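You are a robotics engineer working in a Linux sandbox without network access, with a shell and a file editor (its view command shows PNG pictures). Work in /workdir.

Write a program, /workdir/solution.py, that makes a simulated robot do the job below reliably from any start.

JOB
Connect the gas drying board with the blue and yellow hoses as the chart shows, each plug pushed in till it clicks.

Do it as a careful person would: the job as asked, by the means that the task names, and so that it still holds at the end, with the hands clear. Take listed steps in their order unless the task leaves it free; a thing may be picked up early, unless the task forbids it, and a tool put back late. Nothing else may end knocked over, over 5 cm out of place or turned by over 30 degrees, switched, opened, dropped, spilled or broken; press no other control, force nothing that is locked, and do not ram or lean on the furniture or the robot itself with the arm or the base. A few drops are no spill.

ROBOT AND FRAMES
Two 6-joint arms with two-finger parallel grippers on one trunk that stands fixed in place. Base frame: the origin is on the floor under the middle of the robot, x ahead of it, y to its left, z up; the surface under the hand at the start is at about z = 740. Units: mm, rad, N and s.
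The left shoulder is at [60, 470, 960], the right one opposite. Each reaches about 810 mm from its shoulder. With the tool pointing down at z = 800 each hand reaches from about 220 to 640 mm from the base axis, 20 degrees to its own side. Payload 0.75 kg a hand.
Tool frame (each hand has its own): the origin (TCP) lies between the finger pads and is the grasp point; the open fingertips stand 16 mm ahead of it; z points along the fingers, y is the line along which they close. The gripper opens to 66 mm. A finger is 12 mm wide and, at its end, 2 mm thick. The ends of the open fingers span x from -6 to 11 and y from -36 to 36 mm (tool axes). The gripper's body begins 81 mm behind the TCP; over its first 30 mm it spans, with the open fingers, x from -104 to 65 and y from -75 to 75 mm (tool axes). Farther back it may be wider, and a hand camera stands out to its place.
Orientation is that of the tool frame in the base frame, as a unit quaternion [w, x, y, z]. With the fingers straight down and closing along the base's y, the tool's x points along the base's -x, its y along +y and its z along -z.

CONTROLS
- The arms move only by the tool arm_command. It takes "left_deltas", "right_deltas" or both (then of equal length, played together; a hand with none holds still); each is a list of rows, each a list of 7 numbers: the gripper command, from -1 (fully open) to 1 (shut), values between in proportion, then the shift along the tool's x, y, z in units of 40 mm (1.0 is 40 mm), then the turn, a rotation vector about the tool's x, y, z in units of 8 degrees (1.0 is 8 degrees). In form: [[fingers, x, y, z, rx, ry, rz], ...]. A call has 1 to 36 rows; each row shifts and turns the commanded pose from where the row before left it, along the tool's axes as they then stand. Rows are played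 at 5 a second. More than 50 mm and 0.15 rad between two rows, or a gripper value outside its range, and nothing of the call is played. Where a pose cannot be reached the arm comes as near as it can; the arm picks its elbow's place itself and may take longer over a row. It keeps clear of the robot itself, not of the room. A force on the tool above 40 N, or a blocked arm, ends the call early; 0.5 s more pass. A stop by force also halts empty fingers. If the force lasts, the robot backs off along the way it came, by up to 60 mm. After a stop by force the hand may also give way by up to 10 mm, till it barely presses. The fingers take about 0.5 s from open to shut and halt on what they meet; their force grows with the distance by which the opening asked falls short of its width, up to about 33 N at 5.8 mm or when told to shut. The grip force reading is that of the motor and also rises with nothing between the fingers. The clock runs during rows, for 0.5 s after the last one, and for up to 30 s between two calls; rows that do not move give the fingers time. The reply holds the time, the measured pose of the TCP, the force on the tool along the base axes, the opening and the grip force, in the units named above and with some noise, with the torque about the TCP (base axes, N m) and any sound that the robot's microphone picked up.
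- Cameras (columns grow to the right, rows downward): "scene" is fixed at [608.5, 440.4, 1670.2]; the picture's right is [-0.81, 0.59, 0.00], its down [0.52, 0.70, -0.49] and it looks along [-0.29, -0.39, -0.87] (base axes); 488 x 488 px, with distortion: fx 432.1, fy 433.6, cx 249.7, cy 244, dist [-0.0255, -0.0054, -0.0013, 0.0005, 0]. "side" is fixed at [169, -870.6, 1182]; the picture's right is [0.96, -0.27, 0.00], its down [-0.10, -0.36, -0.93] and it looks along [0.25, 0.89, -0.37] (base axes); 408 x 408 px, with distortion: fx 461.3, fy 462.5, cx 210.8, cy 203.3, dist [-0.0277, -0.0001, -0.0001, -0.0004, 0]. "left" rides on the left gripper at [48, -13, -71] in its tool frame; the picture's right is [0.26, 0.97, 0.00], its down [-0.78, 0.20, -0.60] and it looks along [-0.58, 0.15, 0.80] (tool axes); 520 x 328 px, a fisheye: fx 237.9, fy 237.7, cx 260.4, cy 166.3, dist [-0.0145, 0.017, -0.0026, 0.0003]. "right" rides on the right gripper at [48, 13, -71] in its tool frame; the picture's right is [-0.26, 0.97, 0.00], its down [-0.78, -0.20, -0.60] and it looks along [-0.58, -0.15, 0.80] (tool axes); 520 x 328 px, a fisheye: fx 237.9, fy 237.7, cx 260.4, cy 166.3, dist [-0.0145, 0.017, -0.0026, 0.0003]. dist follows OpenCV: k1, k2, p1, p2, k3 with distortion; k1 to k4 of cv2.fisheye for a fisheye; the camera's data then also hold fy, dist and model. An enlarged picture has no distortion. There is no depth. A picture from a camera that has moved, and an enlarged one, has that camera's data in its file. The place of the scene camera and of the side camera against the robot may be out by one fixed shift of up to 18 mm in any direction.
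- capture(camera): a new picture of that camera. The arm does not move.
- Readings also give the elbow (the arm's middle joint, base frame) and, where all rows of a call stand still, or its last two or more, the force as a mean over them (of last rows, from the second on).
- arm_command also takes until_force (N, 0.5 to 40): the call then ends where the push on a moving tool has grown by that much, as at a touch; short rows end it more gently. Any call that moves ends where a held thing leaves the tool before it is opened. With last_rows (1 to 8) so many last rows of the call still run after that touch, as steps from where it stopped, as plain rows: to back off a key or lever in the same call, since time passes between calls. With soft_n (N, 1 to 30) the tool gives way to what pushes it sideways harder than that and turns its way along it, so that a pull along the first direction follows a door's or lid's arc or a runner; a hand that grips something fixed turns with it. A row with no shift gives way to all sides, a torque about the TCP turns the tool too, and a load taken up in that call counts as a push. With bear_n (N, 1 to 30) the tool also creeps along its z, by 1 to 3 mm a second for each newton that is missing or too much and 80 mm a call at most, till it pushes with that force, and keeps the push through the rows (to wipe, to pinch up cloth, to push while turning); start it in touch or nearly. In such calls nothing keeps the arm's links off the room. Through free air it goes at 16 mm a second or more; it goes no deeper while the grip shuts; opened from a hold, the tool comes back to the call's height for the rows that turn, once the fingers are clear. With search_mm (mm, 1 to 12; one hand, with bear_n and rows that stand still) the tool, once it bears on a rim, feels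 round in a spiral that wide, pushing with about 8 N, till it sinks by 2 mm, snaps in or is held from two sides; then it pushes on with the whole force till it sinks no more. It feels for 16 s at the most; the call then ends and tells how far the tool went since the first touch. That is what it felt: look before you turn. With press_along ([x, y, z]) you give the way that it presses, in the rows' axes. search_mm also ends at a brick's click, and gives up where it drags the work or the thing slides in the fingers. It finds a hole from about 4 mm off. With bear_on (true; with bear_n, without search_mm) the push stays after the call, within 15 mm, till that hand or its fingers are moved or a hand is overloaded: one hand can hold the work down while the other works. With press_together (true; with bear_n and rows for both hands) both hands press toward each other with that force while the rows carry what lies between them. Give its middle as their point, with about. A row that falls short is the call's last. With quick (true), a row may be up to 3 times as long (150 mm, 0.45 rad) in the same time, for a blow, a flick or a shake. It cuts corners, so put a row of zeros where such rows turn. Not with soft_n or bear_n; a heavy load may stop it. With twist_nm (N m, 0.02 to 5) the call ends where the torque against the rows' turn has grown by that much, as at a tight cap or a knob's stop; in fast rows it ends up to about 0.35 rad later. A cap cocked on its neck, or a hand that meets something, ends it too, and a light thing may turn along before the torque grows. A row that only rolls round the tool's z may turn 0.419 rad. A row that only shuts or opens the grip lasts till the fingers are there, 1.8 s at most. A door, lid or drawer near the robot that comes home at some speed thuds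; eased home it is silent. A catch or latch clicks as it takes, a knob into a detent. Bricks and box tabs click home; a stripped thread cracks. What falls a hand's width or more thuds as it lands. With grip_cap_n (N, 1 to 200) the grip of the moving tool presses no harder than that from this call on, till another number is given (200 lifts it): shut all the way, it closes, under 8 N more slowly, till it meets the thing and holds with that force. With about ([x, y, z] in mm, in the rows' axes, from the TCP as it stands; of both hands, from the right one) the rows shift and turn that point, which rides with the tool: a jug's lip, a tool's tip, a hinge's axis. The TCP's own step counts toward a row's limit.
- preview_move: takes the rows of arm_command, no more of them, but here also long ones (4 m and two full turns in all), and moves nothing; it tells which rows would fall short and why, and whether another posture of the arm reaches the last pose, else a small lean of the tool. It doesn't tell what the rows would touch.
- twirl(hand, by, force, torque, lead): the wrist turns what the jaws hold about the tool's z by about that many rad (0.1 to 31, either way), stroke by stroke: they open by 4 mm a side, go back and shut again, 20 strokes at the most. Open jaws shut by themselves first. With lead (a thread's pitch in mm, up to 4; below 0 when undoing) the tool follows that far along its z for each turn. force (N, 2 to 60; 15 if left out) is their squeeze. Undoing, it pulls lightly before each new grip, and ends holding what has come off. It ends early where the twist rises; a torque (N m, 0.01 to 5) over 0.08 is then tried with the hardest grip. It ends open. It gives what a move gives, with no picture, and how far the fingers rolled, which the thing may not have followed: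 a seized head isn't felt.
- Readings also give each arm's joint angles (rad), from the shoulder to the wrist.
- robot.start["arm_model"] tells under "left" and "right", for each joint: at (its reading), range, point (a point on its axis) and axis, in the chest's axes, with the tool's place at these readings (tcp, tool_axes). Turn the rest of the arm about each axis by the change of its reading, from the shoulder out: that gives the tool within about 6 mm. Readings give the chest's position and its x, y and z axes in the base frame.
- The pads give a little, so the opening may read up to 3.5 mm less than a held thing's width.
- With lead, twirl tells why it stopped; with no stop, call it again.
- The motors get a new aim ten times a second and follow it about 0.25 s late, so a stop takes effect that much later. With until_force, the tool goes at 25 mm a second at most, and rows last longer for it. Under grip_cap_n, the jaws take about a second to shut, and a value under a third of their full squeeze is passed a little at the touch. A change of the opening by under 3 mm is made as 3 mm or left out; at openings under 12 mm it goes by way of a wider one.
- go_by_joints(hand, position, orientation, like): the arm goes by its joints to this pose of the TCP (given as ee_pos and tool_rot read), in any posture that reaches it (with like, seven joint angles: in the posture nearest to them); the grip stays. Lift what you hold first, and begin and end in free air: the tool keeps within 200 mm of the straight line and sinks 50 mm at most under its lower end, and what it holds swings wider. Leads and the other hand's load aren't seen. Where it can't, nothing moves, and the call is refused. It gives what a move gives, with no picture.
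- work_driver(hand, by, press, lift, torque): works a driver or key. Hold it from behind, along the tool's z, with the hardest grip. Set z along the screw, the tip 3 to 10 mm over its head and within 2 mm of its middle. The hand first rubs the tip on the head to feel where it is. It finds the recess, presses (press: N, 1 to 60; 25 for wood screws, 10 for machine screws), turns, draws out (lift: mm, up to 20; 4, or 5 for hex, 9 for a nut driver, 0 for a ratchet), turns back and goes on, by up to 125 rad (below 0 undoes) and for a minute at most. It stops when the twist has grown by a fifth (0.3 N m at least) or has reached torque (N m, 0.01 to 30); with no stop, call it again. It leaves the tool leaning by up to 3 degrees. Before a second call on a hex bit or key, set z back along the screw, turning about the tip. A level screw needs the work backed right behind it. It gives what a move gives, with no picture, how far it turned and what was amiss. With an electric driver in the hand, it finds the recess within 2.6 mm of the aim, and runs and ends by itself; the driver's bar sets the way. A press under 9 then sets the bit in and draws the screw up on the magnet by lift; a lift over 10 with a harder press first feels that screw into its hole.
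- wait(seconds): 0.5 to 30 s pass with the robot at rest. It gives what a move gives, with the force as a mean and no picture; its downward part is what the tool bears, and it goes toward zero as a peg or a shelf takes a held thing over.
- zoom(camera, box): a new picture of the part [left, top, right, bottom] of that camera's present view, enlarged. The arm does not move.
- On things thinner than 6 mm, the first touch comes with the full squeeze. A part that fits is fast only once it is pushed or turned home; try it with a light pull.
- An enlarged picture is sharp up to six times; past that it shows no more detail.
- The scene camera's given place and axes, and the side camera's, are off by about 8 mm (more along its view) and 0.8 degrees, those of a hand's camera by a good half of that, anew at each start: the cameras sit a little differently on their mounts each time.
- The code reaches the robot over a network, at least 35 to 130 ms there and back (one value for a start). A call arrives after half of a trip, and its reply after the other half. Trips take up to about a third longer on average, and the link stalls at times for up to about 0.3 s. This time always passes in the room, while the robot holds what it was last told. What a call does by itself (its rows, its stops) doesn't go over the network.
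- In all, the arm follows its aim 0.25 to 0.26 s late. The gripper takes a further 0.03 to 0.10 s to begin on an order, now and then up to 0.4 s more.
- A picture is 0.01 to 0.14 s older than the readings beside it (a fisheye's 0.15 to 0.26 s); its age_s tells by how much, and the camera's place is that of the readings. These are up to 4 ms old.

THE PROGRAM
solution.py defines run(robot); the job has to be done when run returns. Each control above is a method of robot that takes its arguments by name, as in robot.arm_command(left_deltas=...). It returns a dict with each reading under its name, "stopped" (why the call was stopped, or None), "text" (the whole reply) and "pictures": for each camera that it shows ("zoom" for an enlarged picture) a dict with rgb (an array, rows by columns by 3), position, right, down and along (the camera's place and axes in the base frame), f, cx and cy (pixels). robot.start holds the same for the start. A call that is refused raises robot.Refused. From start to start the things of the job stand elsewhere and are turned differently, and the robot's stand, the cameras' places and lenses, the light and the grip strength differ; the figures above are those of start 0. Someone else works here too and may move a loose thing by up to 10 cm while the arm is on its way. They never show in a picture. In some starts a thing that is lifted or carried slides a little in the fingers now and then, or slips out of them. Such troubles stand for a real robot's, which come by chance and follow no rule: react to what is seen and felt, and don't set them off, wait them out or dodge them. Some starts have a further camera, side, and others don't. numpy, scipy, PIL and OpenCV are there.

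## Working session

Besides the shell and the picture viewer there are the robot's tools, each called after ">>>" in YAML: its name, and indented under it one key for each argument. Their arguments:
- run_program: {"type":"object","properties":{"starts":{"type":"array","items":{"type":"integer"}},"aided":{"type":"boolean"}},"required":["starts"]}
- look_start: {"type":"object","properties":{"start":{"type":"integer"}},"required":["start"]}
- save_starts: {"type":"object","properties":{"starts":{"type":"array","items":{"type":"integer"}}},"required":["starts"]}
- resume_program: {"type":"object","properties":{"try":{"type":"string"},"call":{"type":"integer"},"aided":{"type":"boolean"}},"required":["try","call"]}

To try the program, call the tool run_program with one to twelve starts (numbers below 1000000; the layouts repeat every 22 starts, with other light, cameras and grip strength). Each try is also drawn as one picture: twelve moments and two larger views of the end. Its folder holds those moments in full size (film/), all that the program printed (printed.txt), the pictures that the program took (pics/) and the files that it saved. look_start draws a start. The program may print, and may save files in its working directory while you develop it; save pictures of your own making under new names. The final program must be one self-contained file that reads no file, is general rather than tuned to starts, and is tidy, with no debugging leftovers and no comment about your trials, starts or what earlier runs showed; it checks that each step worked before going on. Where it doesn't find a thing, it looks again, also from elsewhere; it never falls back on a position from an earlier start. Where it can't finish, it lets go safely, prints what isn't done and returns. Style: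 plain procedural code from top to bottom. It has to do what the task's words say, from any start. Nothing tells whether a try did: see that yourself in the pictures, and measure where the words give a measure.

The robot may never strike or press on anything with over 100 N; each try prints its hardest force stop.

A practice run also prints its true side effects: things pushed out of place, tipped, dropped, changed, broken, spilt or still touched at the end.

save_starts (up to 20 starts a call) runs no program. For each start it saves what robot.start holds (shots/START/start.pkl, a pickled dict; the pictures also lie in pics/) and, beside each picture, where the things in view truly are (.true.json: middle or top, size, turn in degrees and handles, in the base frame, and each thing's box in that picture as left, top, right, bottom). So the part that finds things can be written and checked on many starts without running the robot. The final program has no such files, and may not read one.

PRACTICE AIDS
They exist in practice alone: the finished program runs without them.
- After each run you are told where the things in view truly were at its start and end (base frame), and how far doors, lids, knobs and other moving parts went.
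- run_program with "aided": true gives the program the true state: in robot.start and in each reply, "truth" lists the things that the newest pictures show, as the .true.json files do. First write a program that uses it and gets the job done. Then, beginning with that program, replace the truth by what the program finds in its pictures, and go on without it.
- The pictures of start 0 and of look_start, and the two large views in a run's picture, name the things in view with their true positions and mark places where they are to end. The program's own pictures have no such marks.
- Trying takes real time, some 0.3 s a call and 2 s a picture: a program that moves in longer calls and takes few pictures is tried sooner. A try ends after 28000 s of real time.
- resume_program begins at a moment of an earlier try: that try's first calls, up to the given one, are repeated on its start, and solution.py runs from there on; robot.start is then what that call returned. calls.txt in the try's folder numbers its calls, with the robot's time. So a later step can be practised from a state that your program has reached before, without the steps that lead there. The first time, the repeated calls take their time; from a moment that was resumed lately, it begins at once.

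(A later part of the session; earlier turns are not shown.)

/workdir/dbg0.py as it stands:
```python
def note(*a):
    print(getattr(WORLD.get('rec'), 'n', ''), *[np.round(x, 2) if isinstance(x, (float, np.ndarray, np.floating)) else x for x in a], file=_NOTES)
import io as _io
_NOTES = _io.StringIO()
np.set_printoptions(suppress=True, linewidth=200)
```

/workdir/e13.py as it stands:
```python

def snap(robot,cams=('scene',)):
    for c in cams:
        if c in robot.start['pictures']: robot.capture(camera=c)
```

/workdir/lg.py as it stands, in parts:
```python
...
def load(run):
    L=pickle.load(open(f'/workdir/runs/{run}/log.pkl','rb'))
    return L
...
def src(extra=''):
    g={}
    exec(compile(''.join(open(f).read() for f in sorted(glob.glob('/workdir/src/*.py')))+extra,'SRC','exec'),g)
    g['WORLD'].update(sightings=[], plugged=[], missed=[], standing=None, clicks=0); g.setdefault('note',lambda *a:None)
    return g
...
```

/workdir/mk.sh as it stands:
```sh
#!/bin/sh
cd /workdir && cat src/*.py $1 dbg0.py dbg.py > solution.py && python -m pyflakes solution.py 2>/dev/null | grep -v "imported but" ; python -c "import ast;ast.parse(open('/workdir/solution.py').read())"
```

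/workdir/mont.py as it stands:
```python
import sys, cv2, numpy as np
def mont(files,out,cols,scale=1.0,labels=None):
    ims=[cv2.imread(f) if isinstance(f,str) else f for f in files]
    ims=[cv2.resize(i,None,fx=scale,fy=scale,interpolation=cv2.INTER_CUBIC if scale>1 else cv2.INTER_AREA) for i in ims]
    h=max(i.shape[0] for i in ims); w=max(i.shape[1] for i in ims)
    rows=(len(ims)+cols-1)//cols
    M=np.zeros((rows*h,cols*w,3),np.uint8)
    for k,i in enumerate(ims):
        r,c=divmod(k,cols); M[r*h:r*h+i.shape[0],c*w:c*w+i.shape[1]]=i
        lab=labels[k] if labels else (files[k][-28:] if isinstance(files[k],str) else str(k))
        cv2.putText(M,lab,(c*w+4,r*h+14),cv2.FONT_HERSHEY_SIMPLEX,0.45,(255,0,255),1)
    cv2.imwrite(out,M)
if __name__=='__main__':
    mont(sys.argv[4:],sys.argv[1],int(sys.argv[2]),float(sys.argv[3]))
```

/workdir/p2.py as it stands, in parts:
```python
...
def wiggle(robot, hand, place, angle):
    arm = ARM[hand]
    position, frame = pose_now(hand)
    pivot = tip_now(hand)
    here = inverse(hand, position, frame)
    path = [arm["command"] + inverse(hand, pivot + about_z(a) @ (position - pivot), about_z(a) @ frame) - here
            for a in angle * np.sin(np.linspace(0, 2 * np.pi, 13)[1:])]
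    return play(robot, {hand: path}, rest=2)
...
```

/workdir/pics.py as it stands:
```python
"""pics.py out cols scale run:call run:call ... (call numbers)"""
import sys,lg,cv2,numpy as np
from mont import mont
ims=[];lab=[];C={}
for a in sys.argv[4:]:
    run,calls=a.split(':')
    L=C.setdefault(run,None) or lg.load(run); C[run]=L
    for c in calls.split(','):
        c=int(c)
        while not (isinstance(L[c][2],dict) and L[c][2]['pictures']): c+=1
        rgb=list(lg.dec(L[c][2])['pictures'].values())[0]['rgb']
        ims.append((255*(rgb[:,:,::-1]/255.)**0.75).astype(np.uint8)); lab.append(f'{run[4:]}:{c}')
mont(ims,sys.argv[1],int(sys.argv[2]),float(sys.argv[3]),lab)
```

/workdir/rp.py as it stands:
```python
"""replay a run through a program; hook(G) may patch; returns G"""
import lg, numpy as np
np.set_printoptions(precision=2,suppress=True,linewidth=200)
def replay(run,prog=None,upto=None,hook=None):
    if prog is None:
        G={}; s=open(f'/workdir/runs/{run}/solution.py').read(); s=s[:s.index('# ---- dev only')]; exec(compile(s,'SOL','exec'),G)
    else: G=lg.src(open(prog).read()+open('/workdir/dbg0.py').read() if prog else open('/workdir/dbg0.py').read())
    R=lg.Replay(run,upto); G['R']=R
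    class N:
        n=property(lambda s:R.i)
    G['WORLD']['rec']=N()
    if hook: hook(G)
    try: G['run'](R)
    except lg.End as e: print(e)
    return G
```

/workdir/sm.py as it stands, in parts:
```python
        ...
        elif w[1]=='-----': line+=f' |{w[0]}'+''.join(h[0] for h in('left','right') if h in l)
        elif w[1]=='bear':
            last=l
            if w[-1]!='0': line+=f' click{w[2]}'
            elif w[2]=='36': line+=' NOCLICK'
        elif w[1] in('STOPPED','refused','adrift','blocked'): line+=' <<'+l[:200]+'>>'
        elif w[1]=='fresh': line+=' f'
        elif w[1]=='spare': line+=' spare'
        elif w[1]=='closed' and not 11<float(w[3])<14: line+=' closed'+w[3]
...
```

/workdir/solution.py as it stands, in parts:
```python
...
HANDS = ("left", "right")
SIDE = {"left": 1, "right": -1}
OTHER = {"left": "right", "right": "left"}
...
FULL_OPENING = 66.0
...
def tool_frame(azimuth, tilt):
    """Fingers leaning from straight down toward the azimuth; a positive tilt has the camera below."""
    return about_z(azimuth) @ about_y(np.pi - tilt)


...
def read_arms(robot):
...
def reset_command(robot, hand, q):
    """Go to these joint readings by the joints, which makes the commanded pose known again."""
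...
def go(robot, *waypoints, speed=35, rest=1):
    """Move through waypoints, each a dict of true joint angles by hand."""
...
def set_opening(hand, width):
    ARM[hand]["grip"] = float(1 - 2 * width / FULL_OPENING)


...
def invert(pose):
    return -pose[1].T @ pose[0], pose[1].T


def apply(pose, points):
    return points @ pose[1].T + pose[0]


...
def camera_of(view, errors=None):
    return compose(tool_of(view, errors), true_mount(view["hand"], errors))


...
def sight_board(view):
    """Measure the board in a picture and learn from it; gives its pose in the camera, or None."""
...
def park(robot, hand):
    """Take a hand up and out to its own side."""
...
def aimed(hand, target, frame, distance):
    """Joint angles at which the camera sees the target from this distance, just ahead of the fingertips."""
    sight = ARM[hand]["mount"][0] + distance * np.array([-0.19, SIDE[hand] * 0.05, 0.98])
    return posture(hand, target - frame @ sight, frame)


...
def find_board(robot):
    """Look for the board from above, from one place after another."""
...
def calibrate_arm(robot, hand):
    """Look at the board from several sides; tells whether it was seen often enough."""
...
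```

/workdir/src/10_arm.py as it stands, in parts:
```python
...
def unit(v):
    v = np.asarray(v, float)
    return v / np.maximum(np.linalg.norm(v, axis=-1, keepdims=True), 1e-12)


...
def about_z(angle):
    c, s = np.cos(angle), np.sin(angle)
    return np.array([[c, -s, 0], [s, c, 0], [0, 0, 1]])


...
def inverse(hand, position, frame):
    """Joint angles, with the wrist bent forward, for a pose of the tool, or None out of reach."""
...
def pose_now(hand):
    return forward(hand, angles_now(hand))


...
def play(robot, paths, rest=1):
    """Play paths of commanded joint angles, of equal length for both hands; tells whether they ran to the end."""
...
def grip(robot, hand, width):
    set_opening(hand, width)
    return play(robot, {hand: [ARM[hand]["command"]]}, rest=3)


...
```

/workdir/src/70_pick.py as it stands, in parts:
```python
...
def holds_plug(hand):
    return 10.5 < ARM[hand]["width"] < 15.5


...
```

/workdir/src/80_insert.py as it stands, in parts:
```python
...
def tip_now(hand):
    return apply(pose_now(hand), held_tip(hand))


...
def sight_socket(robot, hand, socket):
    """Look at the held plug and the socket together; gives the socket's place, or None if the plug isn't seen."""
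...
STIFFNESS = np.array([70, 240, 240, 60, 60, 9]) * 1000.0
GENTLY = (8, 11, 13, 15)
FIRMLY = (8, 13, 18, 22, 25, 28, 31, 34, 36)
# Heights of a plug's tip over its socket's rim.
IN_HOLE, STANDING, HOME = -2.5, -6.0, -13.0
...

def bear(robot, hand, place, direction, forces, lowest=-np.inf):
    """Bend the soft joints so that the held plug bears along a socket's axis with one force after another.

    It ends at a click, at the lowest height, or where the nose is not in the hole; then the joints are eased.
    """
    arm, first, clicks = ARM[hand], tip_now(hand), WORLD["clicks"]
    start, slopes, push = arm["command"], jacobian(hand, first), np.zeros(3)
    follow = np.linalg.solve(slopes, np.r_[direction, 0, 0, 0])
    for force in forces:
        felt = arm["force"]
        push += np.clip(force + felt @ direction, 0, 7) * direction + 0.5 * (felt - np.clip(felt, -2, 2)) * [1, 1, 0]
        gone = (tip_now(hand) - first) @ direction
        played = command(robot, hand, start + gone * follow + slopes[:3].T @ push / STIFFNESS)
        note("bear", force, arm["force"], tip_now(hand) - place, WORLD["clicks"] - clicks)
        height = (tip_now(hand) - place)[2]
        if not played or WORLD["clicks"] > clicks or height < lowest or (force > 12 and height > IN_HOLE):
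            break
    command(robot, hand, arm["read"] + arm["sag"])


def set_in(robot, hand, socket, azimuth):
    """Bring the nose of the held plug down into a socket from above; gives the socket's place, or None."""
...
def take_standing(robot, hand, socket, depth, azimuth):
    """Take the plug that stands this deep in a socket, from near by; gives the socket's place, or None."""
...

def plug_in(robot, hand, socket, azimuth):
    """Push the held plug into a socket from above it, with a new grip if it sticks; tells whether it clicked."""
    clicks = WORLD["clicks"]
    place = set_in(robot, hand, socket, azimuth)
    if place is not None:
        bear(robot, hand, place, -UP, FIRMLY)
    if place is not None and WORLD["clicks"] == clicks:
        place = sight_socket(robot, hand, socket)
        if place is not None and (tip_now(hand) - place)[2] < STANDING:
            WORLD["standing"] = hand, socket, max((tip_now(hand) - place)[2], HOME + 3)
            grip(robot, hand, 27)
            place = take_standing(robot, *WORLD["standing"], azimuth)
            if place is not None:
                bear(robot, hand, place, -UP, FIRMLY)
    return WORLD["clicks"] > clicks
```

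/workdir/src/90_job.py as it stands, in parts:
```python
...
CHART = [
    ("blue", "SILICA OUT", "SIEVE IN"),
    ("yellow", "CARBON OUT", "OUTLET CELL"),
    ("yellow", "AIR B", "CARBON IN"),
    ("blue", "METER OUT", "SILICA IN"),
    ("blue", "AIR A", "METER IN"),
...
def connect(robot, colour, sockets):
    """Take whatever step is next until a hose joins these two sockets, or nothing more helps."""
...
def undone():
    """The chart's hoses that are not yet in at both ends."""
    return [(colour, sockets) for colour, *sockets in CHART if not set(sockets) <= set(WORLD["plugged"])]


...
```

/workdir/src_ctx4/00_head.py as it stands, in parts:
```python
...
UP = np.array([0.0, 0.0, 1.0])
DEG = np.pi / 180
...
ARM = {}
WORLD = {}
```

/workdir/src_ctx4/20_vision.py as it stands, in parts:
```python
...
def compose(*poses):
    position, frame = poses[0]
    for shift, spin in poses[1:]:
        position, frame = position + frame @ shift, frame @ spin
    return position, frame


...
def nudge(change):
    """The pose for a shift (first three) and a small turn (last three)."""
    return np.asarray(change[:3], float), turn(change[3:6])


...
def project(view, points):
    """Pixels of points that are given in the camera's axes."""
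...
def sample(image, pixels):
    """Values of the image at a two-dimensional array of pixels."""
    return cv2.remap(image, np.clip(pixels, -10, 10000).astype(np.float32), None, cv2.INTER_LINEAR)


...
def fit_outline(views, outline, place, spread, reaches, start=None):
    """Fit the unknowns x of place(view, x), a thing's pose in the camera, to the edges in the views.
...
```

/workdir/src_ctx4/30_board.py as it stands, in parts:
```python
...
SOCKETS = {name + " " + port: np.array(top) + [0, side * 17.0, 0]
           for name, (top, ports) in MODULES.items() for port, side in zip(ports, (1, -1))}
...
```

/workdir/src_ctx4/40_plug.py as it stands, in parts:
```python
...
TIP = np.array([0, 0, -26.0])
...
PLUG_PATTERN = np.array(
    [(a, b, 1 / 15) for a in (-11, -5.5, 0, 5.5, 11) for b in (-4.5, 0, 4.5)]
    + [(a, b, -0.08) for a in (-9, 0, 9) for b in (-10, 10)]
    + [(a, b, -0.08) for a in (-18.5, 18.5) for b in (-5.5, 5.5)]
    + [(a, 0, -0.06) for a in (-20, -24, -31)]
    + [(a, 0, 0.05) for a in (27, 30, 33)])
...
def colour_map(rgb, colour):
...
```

```bash
cd /workdir && python - <<'E'
f='src/80_insert.py'; s=open(f).read()
s=s.replace('''GENTLY = (8, 11, 13, 15)
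FIRMLY = (8, 13, 18, 22, 25, 28, 31, 34, 36)
''','''GENTLY = (8, 11, 13, 15)
FIRMLY = (8, 13, 18, 22, 25, 28, 31, 34)
''')
s=s.replace('''def bear(robot''','''def wiggle(robot, hand):
    """Turn the held plug to and fro about its axis, which frees it and the joints from their friction."""
    (position, frame), pivot = pose_now(hand), tip_now(hand)
    spins = [about_z(4 * DEG * np.sin(phase)) for phase in np.linspace(0, 2 * np.pi, 13)]
    path = [inverse(hand, pivot + spin @ (position - pivot), spin @ frame) for spin in spins]
    if any(q is None for q in path):
        return True
    return play(robot, {hand: ARM[hand]["command"] + np.array(path[1:]) - path[0]}, rest=3)


def bear(robot''')
s=s.replace('''        height = (tip_now(hand) - place)[2]
        if not played or''','''        if played and force >= 18 and WORLD["clicks"] == clicks and (tip_now(hand) - place)[2] < IN_HOLE:
            played = wiggle(robot, hand)
            note("wiggle", force, arm["force"], tip_now(hand) - place, WORLD["clicks"] - clicks)
        height = (tip_now(hand) - place)[2]
        if not played or''')
s=s[:s.index('def plug_in(')]+'''def regrip(robot, hand, socket, azimuth):
    """Take a new hold of the plug if it stands in the socket; gives the socket's place, or None."""
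    place = sight_socket(robot, hand, socket)
    if place is None or (tip_now(hand) - place)[2] > STANDING:
        return None
    WORLD["standing"] = hand, socket, max((tip_now(hand) - place)[2], HOME + 3)
    grip(robot, hand, 27)
    return take_standing(robot, *WORLD["standing"], azimuth)


def plug_in(robot, hand, socket, azimuth):
    """Push the held plug into a socket from above it; tells whether it clicked, else it is drawn out again."""
    clicks = WORLD["clicks"]
    place = set_in(robot, hand, socket, azimuth)
    for direction in (-UP, -UP, -UP, UP):
        if place is None or WORLD["clicks"] > clicks:
            break
        bear(robot, hand, place, direction, FIRMLY)
        if direction[2] < 0 and WORLD["clicks"] == clicks:
            place = regrip(robot, hand, socket, azimuth)
    return WORLD["clicks"] > clicks and holds_plug(hand)


'''
open(f,'w').write(s)
s=open('sm.py').read()
s=s.replace("elif w[1]=='bear':","elif w[1] in('bear','wiggle'):").replace("f' click{w[2]}'","f' click{w[2]}'+'w'*(w[1]=='wiggle')").replace("elif w[2]=='36'","elif w[2]=='34' and w[1]=='wiggle'")
open('sm.py','w').write(s)
E
grep -h inspect runs/027_start{44,57}/notes.txt; python pics.py v/a.png 4 0.7 027_start44:469,471,474,476 027_start57:721,723,726,728
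```

```text
468 inspect left 184.0
470 inspect left 184.0
473 inspect right 184.0
475 inspect right 184.0
720 inspect left 184.0
722 inspect left 184.0
725 inspect right 184.0
727 inspect right 184.0
```

View /workdir/v/a.png

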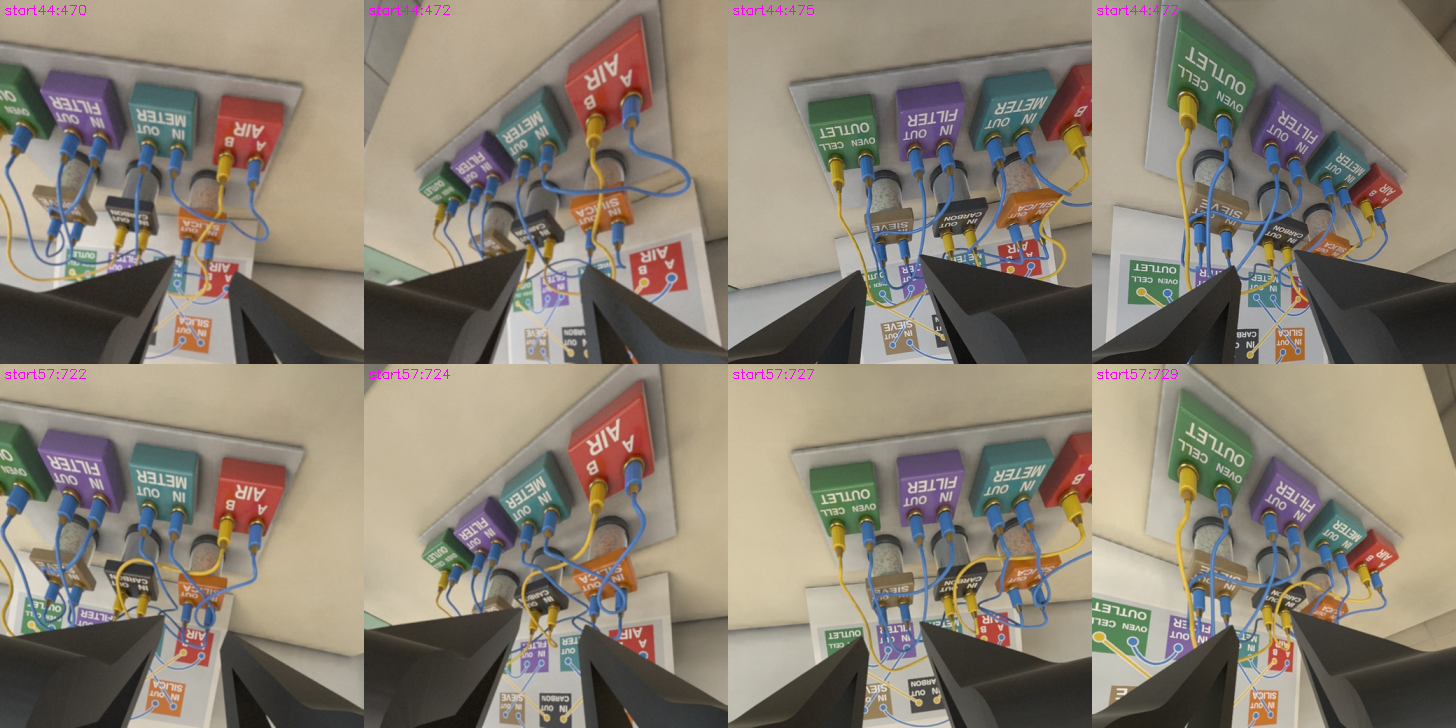

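```bash
cd /workdir && cat > t33.py <<'E'
import rp,sys,numpy as np,pickle
for run in sys.argv[1:]:
    out=[]
    def hook(G):
        ins=G['inspect']; la=G['look_at']; on=[0]
        def inspect(r): on[0]=1; ins(r)
        def look_at(*a):
            v=la(*a)
            if on[0]:
                b=G['sight_board'](v); out.append((v,b))
            return v
        G['inspect']=inspect; G['look_at']=look_at
    G=rp.replay(run,hook=hook); pickle.dump(out,open(f'v/insp_{run}.pkl','wb'))
E
(python t33.py 027_start59 027_start47 027_start44 > o1.txt 2>&1 &) ; timeout 570 python t33.py 027_start57 027_start52 027_start53; cat o1.txt
cat > t34.py <<'E'
import lg,pickle,glob,numpy as np
np.set_printoptions(suppress=True,precision=1,linewidth=220)
G=lg.src(); globals().update({k:v for k,v in G.items() if not k.startswith('__')})
col={s:c for c,*ss in CHART for s in ss}
for f in sorted(glob.glob('v/insp_*.pkl')):
    print(f)
    for view,board in pickle.load(open(f,'rb')):
        if board is None: print('no board'); continue
        o=[]
        for s in SOCKETS:
            plug=compose(board,(SOCKETS[s]+HOME*UP-TIP,np.eye(3)))
            across=unit(np.cross(plug[1][:,2],plug[0])); sp=PLUG_PATTERN[:15]*[0.8,0.8,1]
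            px=project(view,plug[0]+sp[:,:1]*plug[1][:,2]+sp[:,1:2]*across)
            c=sample(colour_map(view['rgb'],col[s]),px[None]).mean()
            x,_,share=fit_outline([view],plug_outline,lambda _,x:compose(plug,nudge(np.r_[x,0,0,0])),np.array([.7,.7,3]),(5,4,3,2))
            o.append('%d/%+.1f'%(min(9,c*10),x[2]) if c>0.3 else '%d/    '%(c*10))
        print(' ',*o)
E
python t34.py
```

```text
v/insp_027_start44.pkl
  9/+1.7 9/+1.9 9/+2.3 9/+3.0 9/+2.9 9/+0.5 9/+0.1 0/     9/+0.4 9/+0.2 9/+0.9 9/-0.2 9/+0.5 9/-0.0
no board
  0/     9/+0.6 9/+0.8 9/+0.9 9/+0.9 9/+1.3 9/+1.0 9/+0.2 6/+0.8 9/+1.0 7/+0.8 9/+1.1 9/+0.9 9/+0.9
  9/+0.7 9/+1.2 9/+1.4 9/+1.1 9/+1.4 9/+1.8 8/+2.1 9/+0.4 0/     0/     8/+1.0 9/+0.9 9/+0.7 9/+0.6
v/insp_027_start47.pkl
  9/+0.5 9/+1.8 9/+1.9 9/+0.9 9/+1.2 9/+0.8 9/+0.5 0/     9/+0.2 9/+0.3 9/+1.4 9/+0.5 9/+0.7 9/+0.7
  8/+0.8 9/+1.1 9/+1.1 9/+1.1 9/+1.7 9/+0.7 9/+0.2 9/-0.1 9/+0.6 9/+0.5 9/+0.2 6/-0.7 1/     3/+0.7
  0/     9/+0.5 9/+0.7 9/+0.7 9/+1.1 9/+0.6 9/+0.2 9/+0.1 9/+1.0 9/+1.0 9/+1.2 9/+1.3 9/+1.5 9/+1.1
  9/+1.0 9/+1.1 9/+1.3 9/+1.2 9/+1.8 9/+1.6 8/+1.3 9/+0.2 0/     0/     6/+0.7 9/+0.9 9/+1.0 9/+0.5
v/insp_027_start52.pkl
  9/+1.7 9/+1.7 9/+1.5 9/+1.1 9/+1.5 9/+1.4 9/-0.2 0/     9/+0.2 9/-0.1 9/-0.3 9/+0.3 9/+0.1 9/+0.1
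  8/+1.3 9/+1.2 9/+0.7 9/+1.2 9/+0.5 9/+0.5 9/+0.2 9/-0.5 9/+0.3 9/+0.1 9/+0.2 9/-0.2 0/     0/    
  3/-0.9 9/+0.6 9/+0.8 9/+1.1 9/+0.8 9/+1.6 9/+0.3 9/+0.3 9/+0.4 9/+0.7 9/+1.1 9/+0.9 9/+0.8 9/+0.7
  9/+1.9 9/+1.1 9/+1.2 9/+1.5 9/+1.3 9/+2.3 8/+1.9 9/+0.2 0/     0/     9/+1.2 9/+1.1 9/+1.0 9/+0.7
v/insp_027_start53.pkl
  9/+0.3 9/+1.4 9/+0.7 9/+1.1 9/+1.0 9/+0.8 9/+0.0 0/     9/+0.9 4/+0.1 9/+0.2 9/+0.0 9/+0.0 9/+0.1
  7/-0.1 9/+0.5 9/+0.6 9/+1.1 9/+0.3 9/+0.6 9/-0.4 9/-0.5 9/+0.2 5/-0.1 9/+0.0 3/-0.3 0/     0/    
  0/     9/+1.4 9/+0.7 9/+0.9 9/+0.7 9/+0.9 9/+1.8 9/+0.4 9/+1.1 7/-0.1 9/+1.1 9/+0.8 9/+0.1 9/+0.3
  9/+0.4 9/+2.0 9/+1.2 9/+1.8 9/+1.2 9/+2.0 8/+0.9 9/+0.5 0/     0/     9/+1.3 9/+1.1 9/+0.7 9/+0.4
v/insp_027_start57.pkl
  9/+0.6 9/+1.4 9/+1.4 9/+2.1 9/+1.4 9/+0.7 9/-0.0 0/     9/+0.2 9/-0.3 9/+1.6 9/+2.1 9/+0.0 9/-0.0
  7/+0.5 9/+0.8 9/+0.4 9/+1.1 9/+0.9 9/+0.5 9/-0.1 8/-0.6 9/+0.5 9/+0.1 9/+0.8 9/-0.1 0/     0/    
  0/     9/+0.8 9/+0.6 9/+1.2 9/+1.0 9/+0.7 9/+0.9 9/+0.2 9/+1.1 9/+0.3 9/+0.9 9/+1.1 9/+0.7 9/+1.0
  9/+0.3 9/+1.3 9/+0.9 9/+2.4 9/+1.3 9/+1.8 8/+0.4 9/+0.5 0/     0/     9/+1.6 9/+0.8 9/+0.7 9/+0.9
v/insp_027_start59.pkl
  9/+0.2 9/+1.7 9/+0.9 9/+2.0 9/+1.4 9/+0.9 9/+0.4 8/+0.3 9/+0.5 9/+0.1 9/+0.8 9/+0.4 9/+0.4 9/+1.3
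  7/-0.3 9/-0.2 9/+0.3 9/+0.6 9/+0.5 9/+0.5 9/+0.2 8/-0.4 9/+1.0 9/+0.2 9/+0.2 9/+0.3 9/+1.8 9/+1.0
  0/     9/+0.7 9/+0.8 9/+0.7 9/+1.9 9/+0.6 8/+0.9 9/+0.2 9/+0.9 9/+0.8 9/+1.2 9/+1.1 9/+0.6 9/+1.2
  9/-0.1 9/+0.9 9/+1.3 9/+1.3 9/+1.3 9/+0.9 7/+0.6 9/+0.4 0/     0/     7/+1.4 9/+0.9 9/+0.7 9/+0.6
```

```bash
cd /workdir && python - <<'E'
f='src/90_job.py'; s=open(f).read()
s=s[:s.index('def inspect(')]+'''def colour_over(view, board, socket, colour):
    """The share of a seated plug's body that shows this colour; board is the board's pose in the camera."""
    middle, axis = apply(board, SOCKETS[socket] + HOME * UP - TIP), board[1][:, 2]
    spots = 0.8 * PLUG_PATTERN[:15]
    pixels = project(view, middle + spots[:, :1] * axis + spots[:, 1:2] * unit(np.cross(axis, middle)))
    return sample(colour_map(view["rgb"], colour), pixels[None]).mean()


def inspect(robot):
    """Look at the board from the front, and count a socket as empty again where no picture shows its plug."""
    sights = []
    for hand in HANDS:
        side = SIDE[hand]
        park(robot, OTHER[hand])
        set_opening(hand, FULL_OPENING)
        for slant, tilt, across in ((10, 40, 80), (45, 35, 40)):
            target = apply(WORLD["board"], np.array([40.0, side * across, 90]))
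            q = aimed(hand, target, tool_frame(WORLD["place"][2] - side * slant * DEG, tilt * DEG), 300)
            if q is not None and go(robot, {hand: q}):
                view = look_at(robot, hand, target, 0.6)
                sights.append((view, sight_board(view) or compose(invert(camera_of(view)), WORLD["board"])))
        park(robot, hand)
    for colour, *sockets in CHART:
        for socket in set(sockets) & set(WORLD["plugged"]):
            shares = [colour_over(view, board, socket, colour) for view, board in sights]
            note("seen", socket, np.array(shares))
            if len(shares) > 2 and max(shares) < 0.4:
                WORLD["plugged"].remove(socket)


def run(robot):
    WORLD.update(sightings=[], plugged=[], missed=[], standing=None, clicks=0)
    read_arms(robot)
    for hand in HANDS:
        reset_command(robot, hand, ARM[hand]["read"])
    if not find_board(robot) or not all(calibrate_arm(robot, hand) for hand in HANDS):
        print("Not done: the board was not found, so no hose is connected.")
        return
    for _ in range(2):
        for colour, sockets in undone():
            note("=====", colour, sockets)
            connect(robot, colour, sockets)
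            snap(robot)
        inspect(robot)
        if not undone():
            return
    for colour, sockets in undone():
        print(f"Not done: the {colour} hose from {sockets[0]} to {sockets[1]}.")
'''
open(f,'w').write(s)
s=open('sm.py').read()
s=s.replace("        elif w[1]=='fresh': line+=' f'\n","        elif w[1]=='seen' and max(float(x) for x in re.findall(r'\\d+\\.\\d*',l))<0.75: line+=' <<'+l+'>>'\n")
open('sm.py','w').write(s)
E
./mk.sh e13.py; python -m pyflakes solution.py
```

```text
python3.13: No module named pyflakes
```

>>> run_program:
  starts: [48,49,50,54,55,58,60,62,65]

```text
start 48: the program ran to its end; ended at 953 s after 494 calls; force stops 0; side effects: none; picture: runs/029_start48/film.png
truly, at the start (base frame, mm): blue gas hose middle [234.0, 316.0, 742.0]; blue hose plug middle [263.0, 222.0, 747.0], turned -151.0 degrees; blue hose plug middle [298.0, 242.0, 747.0], turned -151.0 degrees; blue gas hose middle [312.0, -423.0, 743.0]; blue hose plug middle [290.0, -327.0, 747.0], turned 4.0 degrees; blue hose plug middle [330.0, -326.0, 747.0], turned 178.0 degrees; blue gas hose middle [442.0, 315.0, 743.0]; blue hose plug middle [432.0, 217.0, 747.0], turned -178.0 degrees; blue hose plug middle [472.0, 222.0, 747.0], turned 11.0 degrees; blue gas hose middle [500.0, -393.0, 743.0]; blue hose plug middle [463.0, -302.0, 747.0], turned 14.0 degrees; blue hose plug middle [502.0, -295.0, 747.0], turned -172.0 degrees; blue gas hose middle [586.0, 353.0, 743.0]; blue hose plug middle [531.0, 271.0, 747.0], turned 153.0 degrees; blue hose plug middle [568.0, 256.0, 747.0], turned -18.0 degrees; yellow gas hose middle [366.0, 316.0, 743.0]
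truly, at the end (base frame, mm): blue gas hose middle [441.0, 100.0, 867.0]; blue hose plug middle [397.0, 51.0, 800.0], turned 30.0 degrees; blue hose plug middle [394.0, 141.0, 800.0], turned 165.0 degrees; blue gas hose middle [446.0, -90.0, 871.0]; blue hose plug middle [402.0, -73.0, 800.0], turned 151.0 degrees; blue hose plug middle [404.0, -128.0, 800.0], turned 18.0 degrees; blue gas hose middle [524.0, -3.0, 920.0]; blue hose plug middle [493.0, -90.0, 855.0], turned 20.0 degrees; blue hose plug middle [486.0, 76.0, 855.0], turned 177.0 degrees; blue gas hose middle [473.0, -103.0, 858.0]; blue hose plug middle [494.0, -124.0, 855.0], turned 3.0 degrees; blue hose plug middle [401.0, -39.0, 800.0], turned -157.0 degrees; blue gas hose middle [459.0, 92.0, 842.0]; blue hose plug middle [485.0, 110.0, 855.0], turned -165.0 degrees; blue hose plug middle [399.0, 17.0, 800.0], turned 12.0 degrees; yellow gas hose middle [411.0, 26.0, 835.0]

start 49: the program ran to its end; ended at 946 s after 503 calls; force stops 0; side effects: none; picture: runs/029_start49/film.png
truly, at the start (base frame, mm): blue gas hose middle [393.0, 382.0, 743.0]; blue hose plug middle [377.0, 285.0, 747.0], turned 178.0 degrees; blue hose plug middle [417.0, 287.0, 747.0], turned 7.0 degrees; blue gas hose middle [398.0, -315.0, 743.0]; blue hose plug middle [387.0, -218.0, 747.0], turned -2.0 degrees; blue hose plug middle [427.0, -221.0, 747.0], turned 171.0 degrees; blue gas hose middle [568.0, 392.0, 743.0]; blue hose plug middle [558.0, 294.0, 747.0], turned -179.0 degrees; blue hose plug middle [598.0, 299.0, 747.0], turned 11.0 degrees; blue gas hose middle [567.0, -303.0, 743.0]; blue hose plug middle [538.0, -210.0, 747.0], turned 9.0 degrees; blue hose plug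 middle [578.0, -206.0, 747.0], turned -177.0 degrees; blue gas hose middle [662.0, 381.0, 743.0]; blue hose plug middle [657.0, 283.0, 747.0], turned -176.0 degrees; blue hose plug middle [697.0, 289.0, 747.0], turned 13.0 degrees; yellow gas hose middle [467.0, 347.0, 743.0]
truly, at the end (base frame, mm): blue gas hose middle [602.0, 29.0, 908.0]; blue hose plug middle [564.0, -61.0, 855.0], turned 1.0 degrees; blue hose plug middle [557.0, 105.0, 855.0], turned -167.0 degrees; blue gas hose middle [549.0, -30.0, 889.0]; blue hose plug middle [472.0, -10.0, 800.0], turned 135.0 degrees; blue hose plug middle [566.0, -95.0, 855.0], turned 4.0 degrees; blue gas hose middle [523.0, 124.0, 850.0]; blue hose plug middle [555.0, 139.0, 855.0], turned -179.0 degrees; blue hose plug middle [469.0, 46.0, 800.0], turned 6.0 degrees; blue gas hose middle [518.0, -101.0, 849.0]; blue hose plug middle [475.0, -100.0, 800.0], turned 6.0 degrees; blue hose plug middle [473.0, -44.0, 800.0], turned -152.0 degrees; blue gas hose middle [509.0, 151.0, 848.0]; blue hose plug middle [463.0, 170.0, 800.0], turned -171.0 degrees; blue hose plug middle [468.0, 80.0, 800.0], turned -20.0 degrees; yellow gas hose middle [543.0, 121.0, 869.0]

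start 50: the program ran to its end; ended at 964 s after 490 calls; force stops 0; side effects: none; picture: runs/029_start50/film.png
truly, at the start (base frame, mm): blue gas hose middle [304.0, 395.0, 743.0]; blue hose plug middle [298.0, 297.0, 747.0], turned -176.0 degrees; blue hose plug middle [338.0, 302.0, 747.0], turned 13.0 degrees; blue gas hose middle [365.0, -312.0, 743.0]; blue hose plug middle [335.0, -218.0, 747.0], turned 9.0 degrees; blue hose plug middle [375.0, -214.0, 747.0], turned -177.0 degrees; blue gas hose middle [538.0, 365.0, 746.0]; blue hose plug middle [505.0, 278.0, 747.0], turned -28.0 degrees; blue hose plug middle [531.0, 271.0, 748.0], turned -18.0 degrees; blue gas hose middle [513.0, -329.0, 743.0]; blue hose plug middle [497.0, -232.0, 747.0], turned 1.0 degrees; blue hose plug middle [537.0, -233.0, 747.0], turned 174.0 degrees; blue gas hose middle [579.0, 392.0, 743.0]; blue hose plug middle [557.0, 296.0, 747.0], turned 175.0 degrees; blue hose plug middle [597.0, 295.0, 747.0], turned 3.0 degrees; yellow gas hose middle [429.0, 361.0, 743.0]
truly, at the end (base frame, mm): blue gas hose middle [520.0, 65.0, 875.0]; blue hose plug middle [437.0, 43.0, 800.0], turned 33.0 degrees; blue hose plug middle [527.0, 132.0, 855.0], turned 177.0 degrees; blue gas hose middle [480.0, -75.0, 872.0]; blue hose plug middle [437.0, -47.0, 800.0], turned 151.0 degrees; blue hose plug middle [436.0, -103.0, 800.0], turned -1.0 degrees; blue gas hose middle [570.0, 24.0, 895.0]; blue hose plug middle [527.0, 98.0, 855.0], turned -14.0 degrees; blue hose plug middle [527.0, -68.0, 855.0], turned -138.0 degrees; blue gas hose middle [488.0, -52.0, 876.0]; blue hose plug middle [526.0, -102.0, 855.0], turned -1.0 degrees; blue hose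 plug middle [437.0, -13.0, 800.0], turned -164.0 degrees; blue gas hose middle [471.0, 153.0, 837.0]; blue hose plug middle [437.0, 167.0, 801.0], turned -180.0 degrees; blue hose plug middle [437.0, 77.0, 800.0], turned -3.0 degrees; yellow gas hose middle [501.0, 102.0, 890.0]

start 54: the program ran to its end; ended at 973 s after 508 calls; force stops 0; side effects: none; picture: runs/029_start54/film.png
truly, at the start (base frame, mm): blue gas hose middle [247.0, 331.0, 743.0]; blue hose plug middle [278.0, 237.0, 747.0], turned -150.0 degrees; blue hose plug middle [313.0, 257.0, 747.0], turned -151.0 degrees; blue gas hose middle [319.0, -402.0, 743.0]; blue hose plug middle [277.0, -312.0, 747.0], turned 16.0 degrees; blue hose plug middle [316.0, -303.0, 747.0], turned -170.0 degrees; blue gas hose middle [494.0, 323.0, 743.0]; blue hose plug middle [457.0, 232.0, 747.0], turned 164.0 degrees; blue hose plug middle [496.0, 225.0, 747.0], turned -6.0 degrees; blue gas hose middle [480.0, -400.0, 743.0]; blue hose plug middle [436.0, -312.0, 747.0], turned 18.0 degrees; blue hose plug middle [474.0, -302.0, 747.0], turned -168.0 degrees; blue gas hose middle [604.0, 337.0, 743.0]; blue hose plug middle [563.0, 247.0, 747.0], turned 163.0 degrees; blue hose plug middle [603.0, 238.0, 747.0], turned -8.0 degrees; yellow gas hose middle [372.0, 333.0, 743.0]
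truly, at the end (base frame, mm): blue gas hose middle [406.0, 107.0, 867.0]; blue hose plug middle [362.0, 59.0, 800.0], turned 27.0 degrees; blue hose plug middle [358.0, 149.0, 800.0], turned 170.0 degrees; blue gas hose middle [411.0, -92.0, 873.0]; blue hose plug middle [368.0, -65.0, 801.0], turned 156.0 degrees; blue hose plug middle [369.0, -120.0, 800.0], turned -1.0 degrees; blue gas hose middle [492.0, 13.0, 880.0]; blue hose plug middle [451.0, 84.0, 855.0], turned 177.0 degrees; blue hose plug middle [458.0, -82.0, 855.0], turned -30.0 degrees; blue gas hose middle [446.0, -88.0, 860.0]; blue hose plug middle [459.0, -116.0, 855.0], turned 4.0 degrees; blue hose plug middle [366.0, -31.0, 800.0], turned -135.0 degrees; blue gas hose middle [432.0, 97.0, 858.0]; blue hose plug middle [450.0, 118.0, 855.0], turned 180.0 degrees; blue hose plug middle [364.0, 25.0, 801.0], turned -10.0 degrees; yellow gas hose middle [376.0, 33.0, 835.0]

start 55: the program ran to its end; ended at 936 s after 500 calls; force stops 0; side effects: none; picture: runs/029_start55/film.png
truly, at the start (base frame, mm): blue gas hose middle [304.0, 407.0, 743.0]; blue hose plug middle [311.0, 309.0, 747.0], turned -169.0 degrees; blue hose plug middle [350.0, 320.0, 747.0], turned 21.0 degrees; blue gas hose middle [375.0, -263.0, 743.0]; blue hose plug middle [318.0, -184.0, 747.0], turned 27.0 degrees; blue hose plug middle [354.0, -167.0, 747.0], turned -159.0 degrees; blue gas hose middle [554.0, 382.0, 743.0]; blue hose plug middle [498.0, 301.0, 747.0], turned 152.0 degrees; blue hose plug middle [534.0, 286.0, 747.0], turned -19.0 degrees; blue gas hose middle [539.0, -344.0, 743.0]; blue hose plug middle [518.0, -248.0, 747.0], turned 3.0 degrees; blue hose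 plug middle [559.0, -248.0, 747.0], turned 177.0 degrees; blue gas hose middle [630.0, 386.0, 743.0]; blue hose plug middle [613.0, 289.0, 747.0], turned 177.0 degrees; blue hose plug middle [653.0, 290.0, 747.0], turned 6.0 degrees; yellow gas hose middle [424.0, 407.0, 743.0]
truly, at the end (base frame, mm): blue gas hose middle [528.0, 65.0, 873.0]; blue hose plug middle [446.0, 40.0, 800.0], turned 34.0 degrees; blue hose plug middle [533.0, 131.0, 855.0], turned 177.0 degrees; blue gas hose middle [489.0, -74.0, 874.0]; blue hose plug middle [447.0, -50.0, 800.0], turned 156.0 degrees; blue hose plug middle [448.0, -106.0, 800.0], turned 13.0 degrees; blue gas hose middle [567.0, 25.0, 871.0]; blue hose plug middle [534.0, 97.0, 855.0], turned 178.0 degrees; blue hose plug middle [538.0, -69.0, 855.0], turned -14.0 degrees; blue gas hose middle [526.0, -74.0, 860.0]; blue hose plug middle [538.0, -103.0, 855.0], turned 2.0 degrees; blue hose plug middle [447.0, -16.0, 800.0], turned -137.0 degrees; blue gas hose middle [476.0, 151.0, 834.0]; blue hose plug middle [443.0, 164.0, 800.0], turned -177.0 degrees; blue hose plug middle [445.0, 74.0, 800.0], turned 13.0 degrees; yellow gas hose middle [507.0, 100.0, 889.0]

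start 58: the program ran to its end; ended at 940 s after 501 calls; force stops 0; side effects: none; picture: runs/029_start58/film.png
truly, at the start (base frame, mm): blue gas hose middle [345.0, 280.0, 743.0]; blue hose plug middle [361.0, 183.0, 747.0], turned -160.0 degrees; blue hose plug middle [399.0, 197.0, 747.0], turned 34.0 degrees; blue gas hose middle [351.0, -347.0, 743.0]; blue hose plug middle [352.0, -249.0, 747.0], turned -9.0 degrees; blue hose plug middle [391.0, -258.0, 747.0], turned 165.0 degrees; blue gas hose middle [567.0, 314.0, 743.0]; blue hose plug middle [549.0, 218.0, 747.0], turned 177.0 degrees; blue hose plug middle [589.0, 219.0, 747.0], turned 6.0 degrees; blue gas hose middle [598.0, -400.0, 743.0]; blue hose plug middle [591.0, -302.0, 747.0], turned -4.0 degrees; blue hose plug middle [631.0, -307.0, 747.0], turned 170.0 degrees; blue gas hose middle [682.0, 308.0, 743.0]; blue hose plug middle [696.0, 210.0, 747.0], turned -165.0 degrees; blue hose plug middle [734.0, 224.0, 747.0], turned 24.0 degrees; yellow gas hose middle [477.0, 351.0, 743.0]
truly, at the end (base frame, mm): blue gas hose middle [607.0, -28.0, 898.0]; blue hose plug middle [558.0, -115.0, 855.0], turned 12.0 degrees; blue hose plug middle [567.0, 50.0, 855.0], turned 173.0 degrees; blue gas hose middle [546.0, -88.0, 886.0]; blue hose plug middle [471.0, -55.0, 800.0], turned 143.0 degrees; blue hose plug middle [556.0, -149.0, 855.0], turned -19.0 degrees; blue gas hose middle [544.0, 66.0, 860.0]; blue hose plug middle [569.0, 84.0, 855.0], turned 175.0 degrees; blue hose plug middle [474.0, 1.0, 800.0], turned -12.0 degrees; blue gas hose middle [507.0, -151.0, 848.0]; blue hose plug middle [466.0, -145.0, 800.0], turned -5.0 degrees; blue hose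 plug middle [469.0, -89.0, 800.0], turned 178.0 degrees; blue gas hose middle [516.0, 110.0, 841.0]; blue hose plug middle [481.0, 125.0, 800.0], turned -166.0 degrees; blue hose plug middle [476.0, 35.0, 800.0], turned -4.0 degrees; yellow gas hose middle [558.0, 66.0, 867.0]

start 60: the program ran to its end; ended at 941 s after 494 calls; force stops 0; side effects: none; picture: runs/029_start60/film.png
truly, at the start (base frame, mm): blue gas hose middle [312.0, 290.0, 743.0]; blue hose plug middle [259.0, 208.0, 747.0], turned 154.0 degrees; blue hose plug middle [297.0, 193.0, 747.0], turned -16.0 degrees; blue gas hose middle [277.0, -361.0, 744.0]; blue hose plug middle [267.0, -263.0, 747.0], turned -3.0 degrees; blue hose plug middle [290.0, -268.0, 747.0], turned 2.0 degrees; blue gas hose middle [450.0, 330.0, 745.0]; blue hose plug middle [448.0, 233.0, 747.0], turned -171.0 degrees; blue hose plug middle [483.0, 238.0, 747.0], turned -169.0 degrees; blue gas hose middle [502.0, -348.0, 743.0]; blue hose plug middle [468.0, -256.0, 747.0], turned 12.0 degrees; blue hose plug middle [508.0, -250.0, 747.0], turned -175.0 degrees; blue gas hose middle [588.0, 362.0, 743.0]; blue hose plug middle [545.0, 274.0, 747.0], turned 161.0 degrees; blue hose plug middle [584.0, 264.0, 747.0], turned -10.0 degrees; yellow gas hose middle [401.0, 339.0, 744.0]
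truly, at the end (base frame, mm): blue gas hose middle [432.0, 86.0, 867.0]; blue hose plug middle [391.0, 38.0, 800.0], turned -4.0 degrees; blue hose plug middle [386.0, 128.0, 800.0], turned -166.0 degrees; blue gas hose middle [439.0, -114.0, 874.0]; blue hose plug middle [397.0, -86.0, 800.0], turned 148.0 degrees; blue hose plug middle [399.0, -141.0, 800.0], turned 1.0 degrees; blue gas hose middle [512.0, -8.0, 870.0]; blue hose plug middle [479.0, 63.0, 855.0], turned 163.0 degrees; blue hose plug middle [488.0, -102.0, 855.0], turned -2.0 degrees; blue gas hose middle [468.0, -116.0, 858.0]; blue hose plug middle [489.0, -136.0, 855.0], turned 3.0 degrees; blue hose plug middle [395.0, -52.0, 800.0], turned -158.0 degrees; blue gas hose middle [456.0, 74.0, 860.0]; blue hose plug middle [478.0, 97.0, 855.0], turned -178.0 degrees; blue hose plug middle [392.0, 4.0, 800.0], turned -14.0 degrees; yellow gas hose middle [469.0, 78.0, 866.0]

start 62: the program ran to its end; ended at 953 s after 501 calls; force stops 0; side effects: none; picture: runs/029_start62/film.png
truly, at the start (base frame, mm): blue gas hose middle [311.0, 341.0, 743.0]; blue hose plug middle [263.0, 255.0, 747.0], turned 158.0 degrees; blue hose plug middle [301.0, 243.0, 747.0], turned -13.0 degrees; blue gas hose middle [303.0, -371.0, 743.0]; blue hose plug middle [268.0, -279.0, 747.0], turned 12.0 degrees; blue hose plug middle [308.0, -273.0, 747.0], turned -174.0 degrees; blue gas hose middle [435.0, 369.0, 744.0]; blue hose plug middle [440.0, 273.0, 747.0], turned 12.0 degrees; blue hose plug middle [474.0, 277.0, 747.0], turned 13.0 degrees; blue gas hose middle [445.0, -363.0, 743.0]; blue hose plug middle [457.0, -263.0, 747.0], turned -12.0 degrees; blue hose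 plug middle [493.0, -281.0, 747.0], turned 163.0 degrees; blue gas hose middle [608.0, 339.0, 743.0]; blue hose plug middle [556.0, 256.0, 747.0], turned 155.0 degrees; blue hose plug middle [593.0, 242.0, 747.0], turned -16.0 degrees; yellow gas hose middle [383.0, 369.0, 744.0]
truly, at the end (base frame, mm): blue gas hose middle [388.0, 99.0, 867.0]; blue hose plug middle [351.0, 47.0, 800.0], turned 22.0 degrees; blue hose plug middle [338.0, 136.0, 800.0], turned -173.0 degrees; blue gas hose middle [418.0, -107.0, 866.0]; blue hose plug middle [368.0, -76.0, 800.0], turned 157.0 degrees; blue hose plug middle [375.0, -131.0, 800.0], turned -8.0 degrees; blue gas hose middle [479.0, 14.0, 875.0]; blue hose plug middle [437.0, 80.0, 855.0], turned -167.0 degrees; blue hose plug middle [460.0, -84.0, 855.0], turned -8.0 degrees; blue gas hose middle [443.0, -89.0, 860.0]; blue hose plug middle [464.0, -118.0, 855.0], turned -2.0 degrees; blue hose plug middle [363.0, -42.0, 800.0], turned -138.0 degrees; blue gas hose middle [416.0, 91.0, 858.0]; blue hose plug middle [432.0, 114.0, 855.0], turned -173.0 degrees; blue hose plug middle [355.0, 13.0, 800.0], turned -5.0 degrees; yellow gas hose middle [366.0, 26.0, 833.0]

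start 65: the program ran to its end; ended at 1135 s after 624 calls; force stops 0; side effects: none; picture: runs/029_start65/film.png
truly, at the start (base frame, mm): blue gas hose middle [293.0, 365.0, 743.0]; blue hose plug middle [304.0, 267.0, 747.0], turned -163.0 degrees; blue hose plug middle [342.0, 279.0, 747.0], turned 30.0 degrees; blue gas hose middle [334.0, -238.0, 743.0]; blue hose plug middle [311.0, -142.0, 747.0], turned 5.0 degrees; blue hose plug middle [351.0, -141.0, 747.0], turned 179.0 degrees; blue gas hose middle [513.0, 462.0, 743.0]; blue hose plug middle [491.0, 366.0, 747.0], turned 174.0 degrees; blue hose plug middle [531.0, 366.0, 747.0], turned 3.0 degrees; blue gas hose middle [545.0, -222.0, 743.0]; blue hose plug middle [515.0, -129.0, 747.0], turned 9.0 degrees; blue hose plug middle [554.0, -124.0, 747.0], turned -177.0 degrees; blue gas hose middle [610.0, 478.0, 743.0]; blue hose plug middle [612.0, 380.0, 747.0], turned -171.0 degrees; blue hose plug middle [651.0, 389.0, 747.0], turned 18.0 degrees; yellow gas hose middle [408.0, 506.0, 743.0]
truly, at the end (base frame, mm): blue gas hose middle [492.0, 49.0, 868.0]; blue hose plug middle [448.0, 19.0, 800.0], turned 5.0 degrees; blue hose plug middle [445.0, 75.0, 800.0], turned -178.0 degrees; blue gas hose middle [528.0, 94.0, 871.0]; blue hose plug middle [443.0, 109.0, 800.0], turned 169.0 degrees; blue hose plug middle [538.0, 26.0, 855.0], turned 20.0 degrees; blue gas hose middle [561.0, 155.0, 871.0]; blue hose plug middle [526.0, 225.0, 856.0], turned 176.0 degrees; blue hose plug middle [536.0, 60.0, 855.0], turned 1.0 degrees; blue gas hose middle [449.0, 229.0, 883.0]; blue hose plug middle [432.0, 289.0, 800.0], turned 19.0 degrees; blue hose plug middle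 [438.0, 199.0, 800.0], turned -173.0 degrees; blue gas hose middle [508.0, 213.0, 862.0]; blue hose plug middle [440.0, 165.0, 800.0], turned -175.0 degrees; blue hose plug middle [524.0, 259.0, 855.0], turned 21.0 degrees; yellow gas hose middle [492.0, 177.0, 852.0]
```

```bash
cd /workdir && cat > sm2.py <<'E'
"""sm2.py run... : one line per run; only the hoses with something unusual"""
import sys,re,subprocess,glob
runs=[r[5:] for a in sys.argv[1:] for r in sorted(glob.glob('runs/'+a+'*'))]
for run in runs:
    out=subprocess.run(['python','sm.py',run],capture_output=True,text=True).stdout.split('\n')
    txt='\n'.join(out); ck=re.findall(r'click(\d+w?)',txt)
    print(out[0],len(ck),'clicks',' '.join(ck))
    for l in out[1:]:
        n=l.count('|')-2*l.count('spare')+l.count('spare')*0
        if l and (n not in(5,) or re.search('<<|NOCLICK|UNSEEN|slid|closed',l)): print('    ',l[:400])
E
python sm2.py 029
```

```text
## 029_start48  14 clicks 18w 18w 22w 22 18w 18w 22 18w 18w 25 22w 22 22w 18w
     338 SIEVE OUT FILTER IN:  |338 |351r |364lr |381lr click22w |400r click22 |418
## 029_start49  14 clicks 18 18w 18w 22w 22w 18w 18w 18w 18w 18w 18w 18w 18w 18w
     356 SIEVE OUT FILTER IN:  |356 |368r <<369 STOPPED stopped in row 10 (right hand): the held thing left the tool; the commanded pose is now the measured one>> |369 |382r |394lr click18w |410r click18w |429
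## 029_start50  14 clicks 18w 22w 22 18w 22w 18w 18w 22 22 18w 18w 18w 22w 18w
## 029_start54  14 clicks 18w 18w 22 18w 18w 18w 18w 18w 18w 22 22 18w 18w 22
     287 AIR A METER IN:  |287 |300l |313lr |320lr click18w |341l click22 |359
## 029_start55  14 clicks 18w 22w 18w 18w 22w 18w 18w 18w 22 18w 22 18w 18w 18w
## 029_start58  14 clicks 18w 18w 18w 18w 18w 22 22 18 22w 18w 18w 22w 18 22
     279 AIR A METER IN:  |279 slid@291(-4.56,0.42,0.0) |291l |304lr click22w |323l slid@326(-4.65,0.31,-0.0) slid@332(-4.58,0.3,-0.0) click18w |342
## 029_start60  14 clicks 22 18w 18w 18w 22 18w 18w 22w 18w 22w 18w 22 18w 22
     156 AIR B CARBON IN:  |156 slid@170(-5.87,2.87,-0.09) |170l |182lr click22 |202l slid@206(-3.88,2.68,-0.03) slid@212(-3.39,2.75,-0.01) click18w |225
## 029_start62  14 clicks 18w 22w 18w 18w 22 18 18w 18w 18w 22w 18w 25w 22w 22
     348 SIEVE OUT FILTER IN:  |348 |360r |373lr click18w |392r |407r click25w |428
## 029_start65  14 clicks 18w 18w 22w 18 18w 22 22 22w 18w 22w 22w 22 22 18
     30 SILICA OUT SIEVE IN:  |30 |45l |58lr click18w |76l |88l click18w |108
     253 METER OUT SILICA IN:  |253 |266l |279lr click22 |298r spare |305r spare |327 |339l click22w |365
     366 AIR A METER IN:  |366 |387r |400lr click18w |417r spare |441 |453l |460l click22w |479
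```

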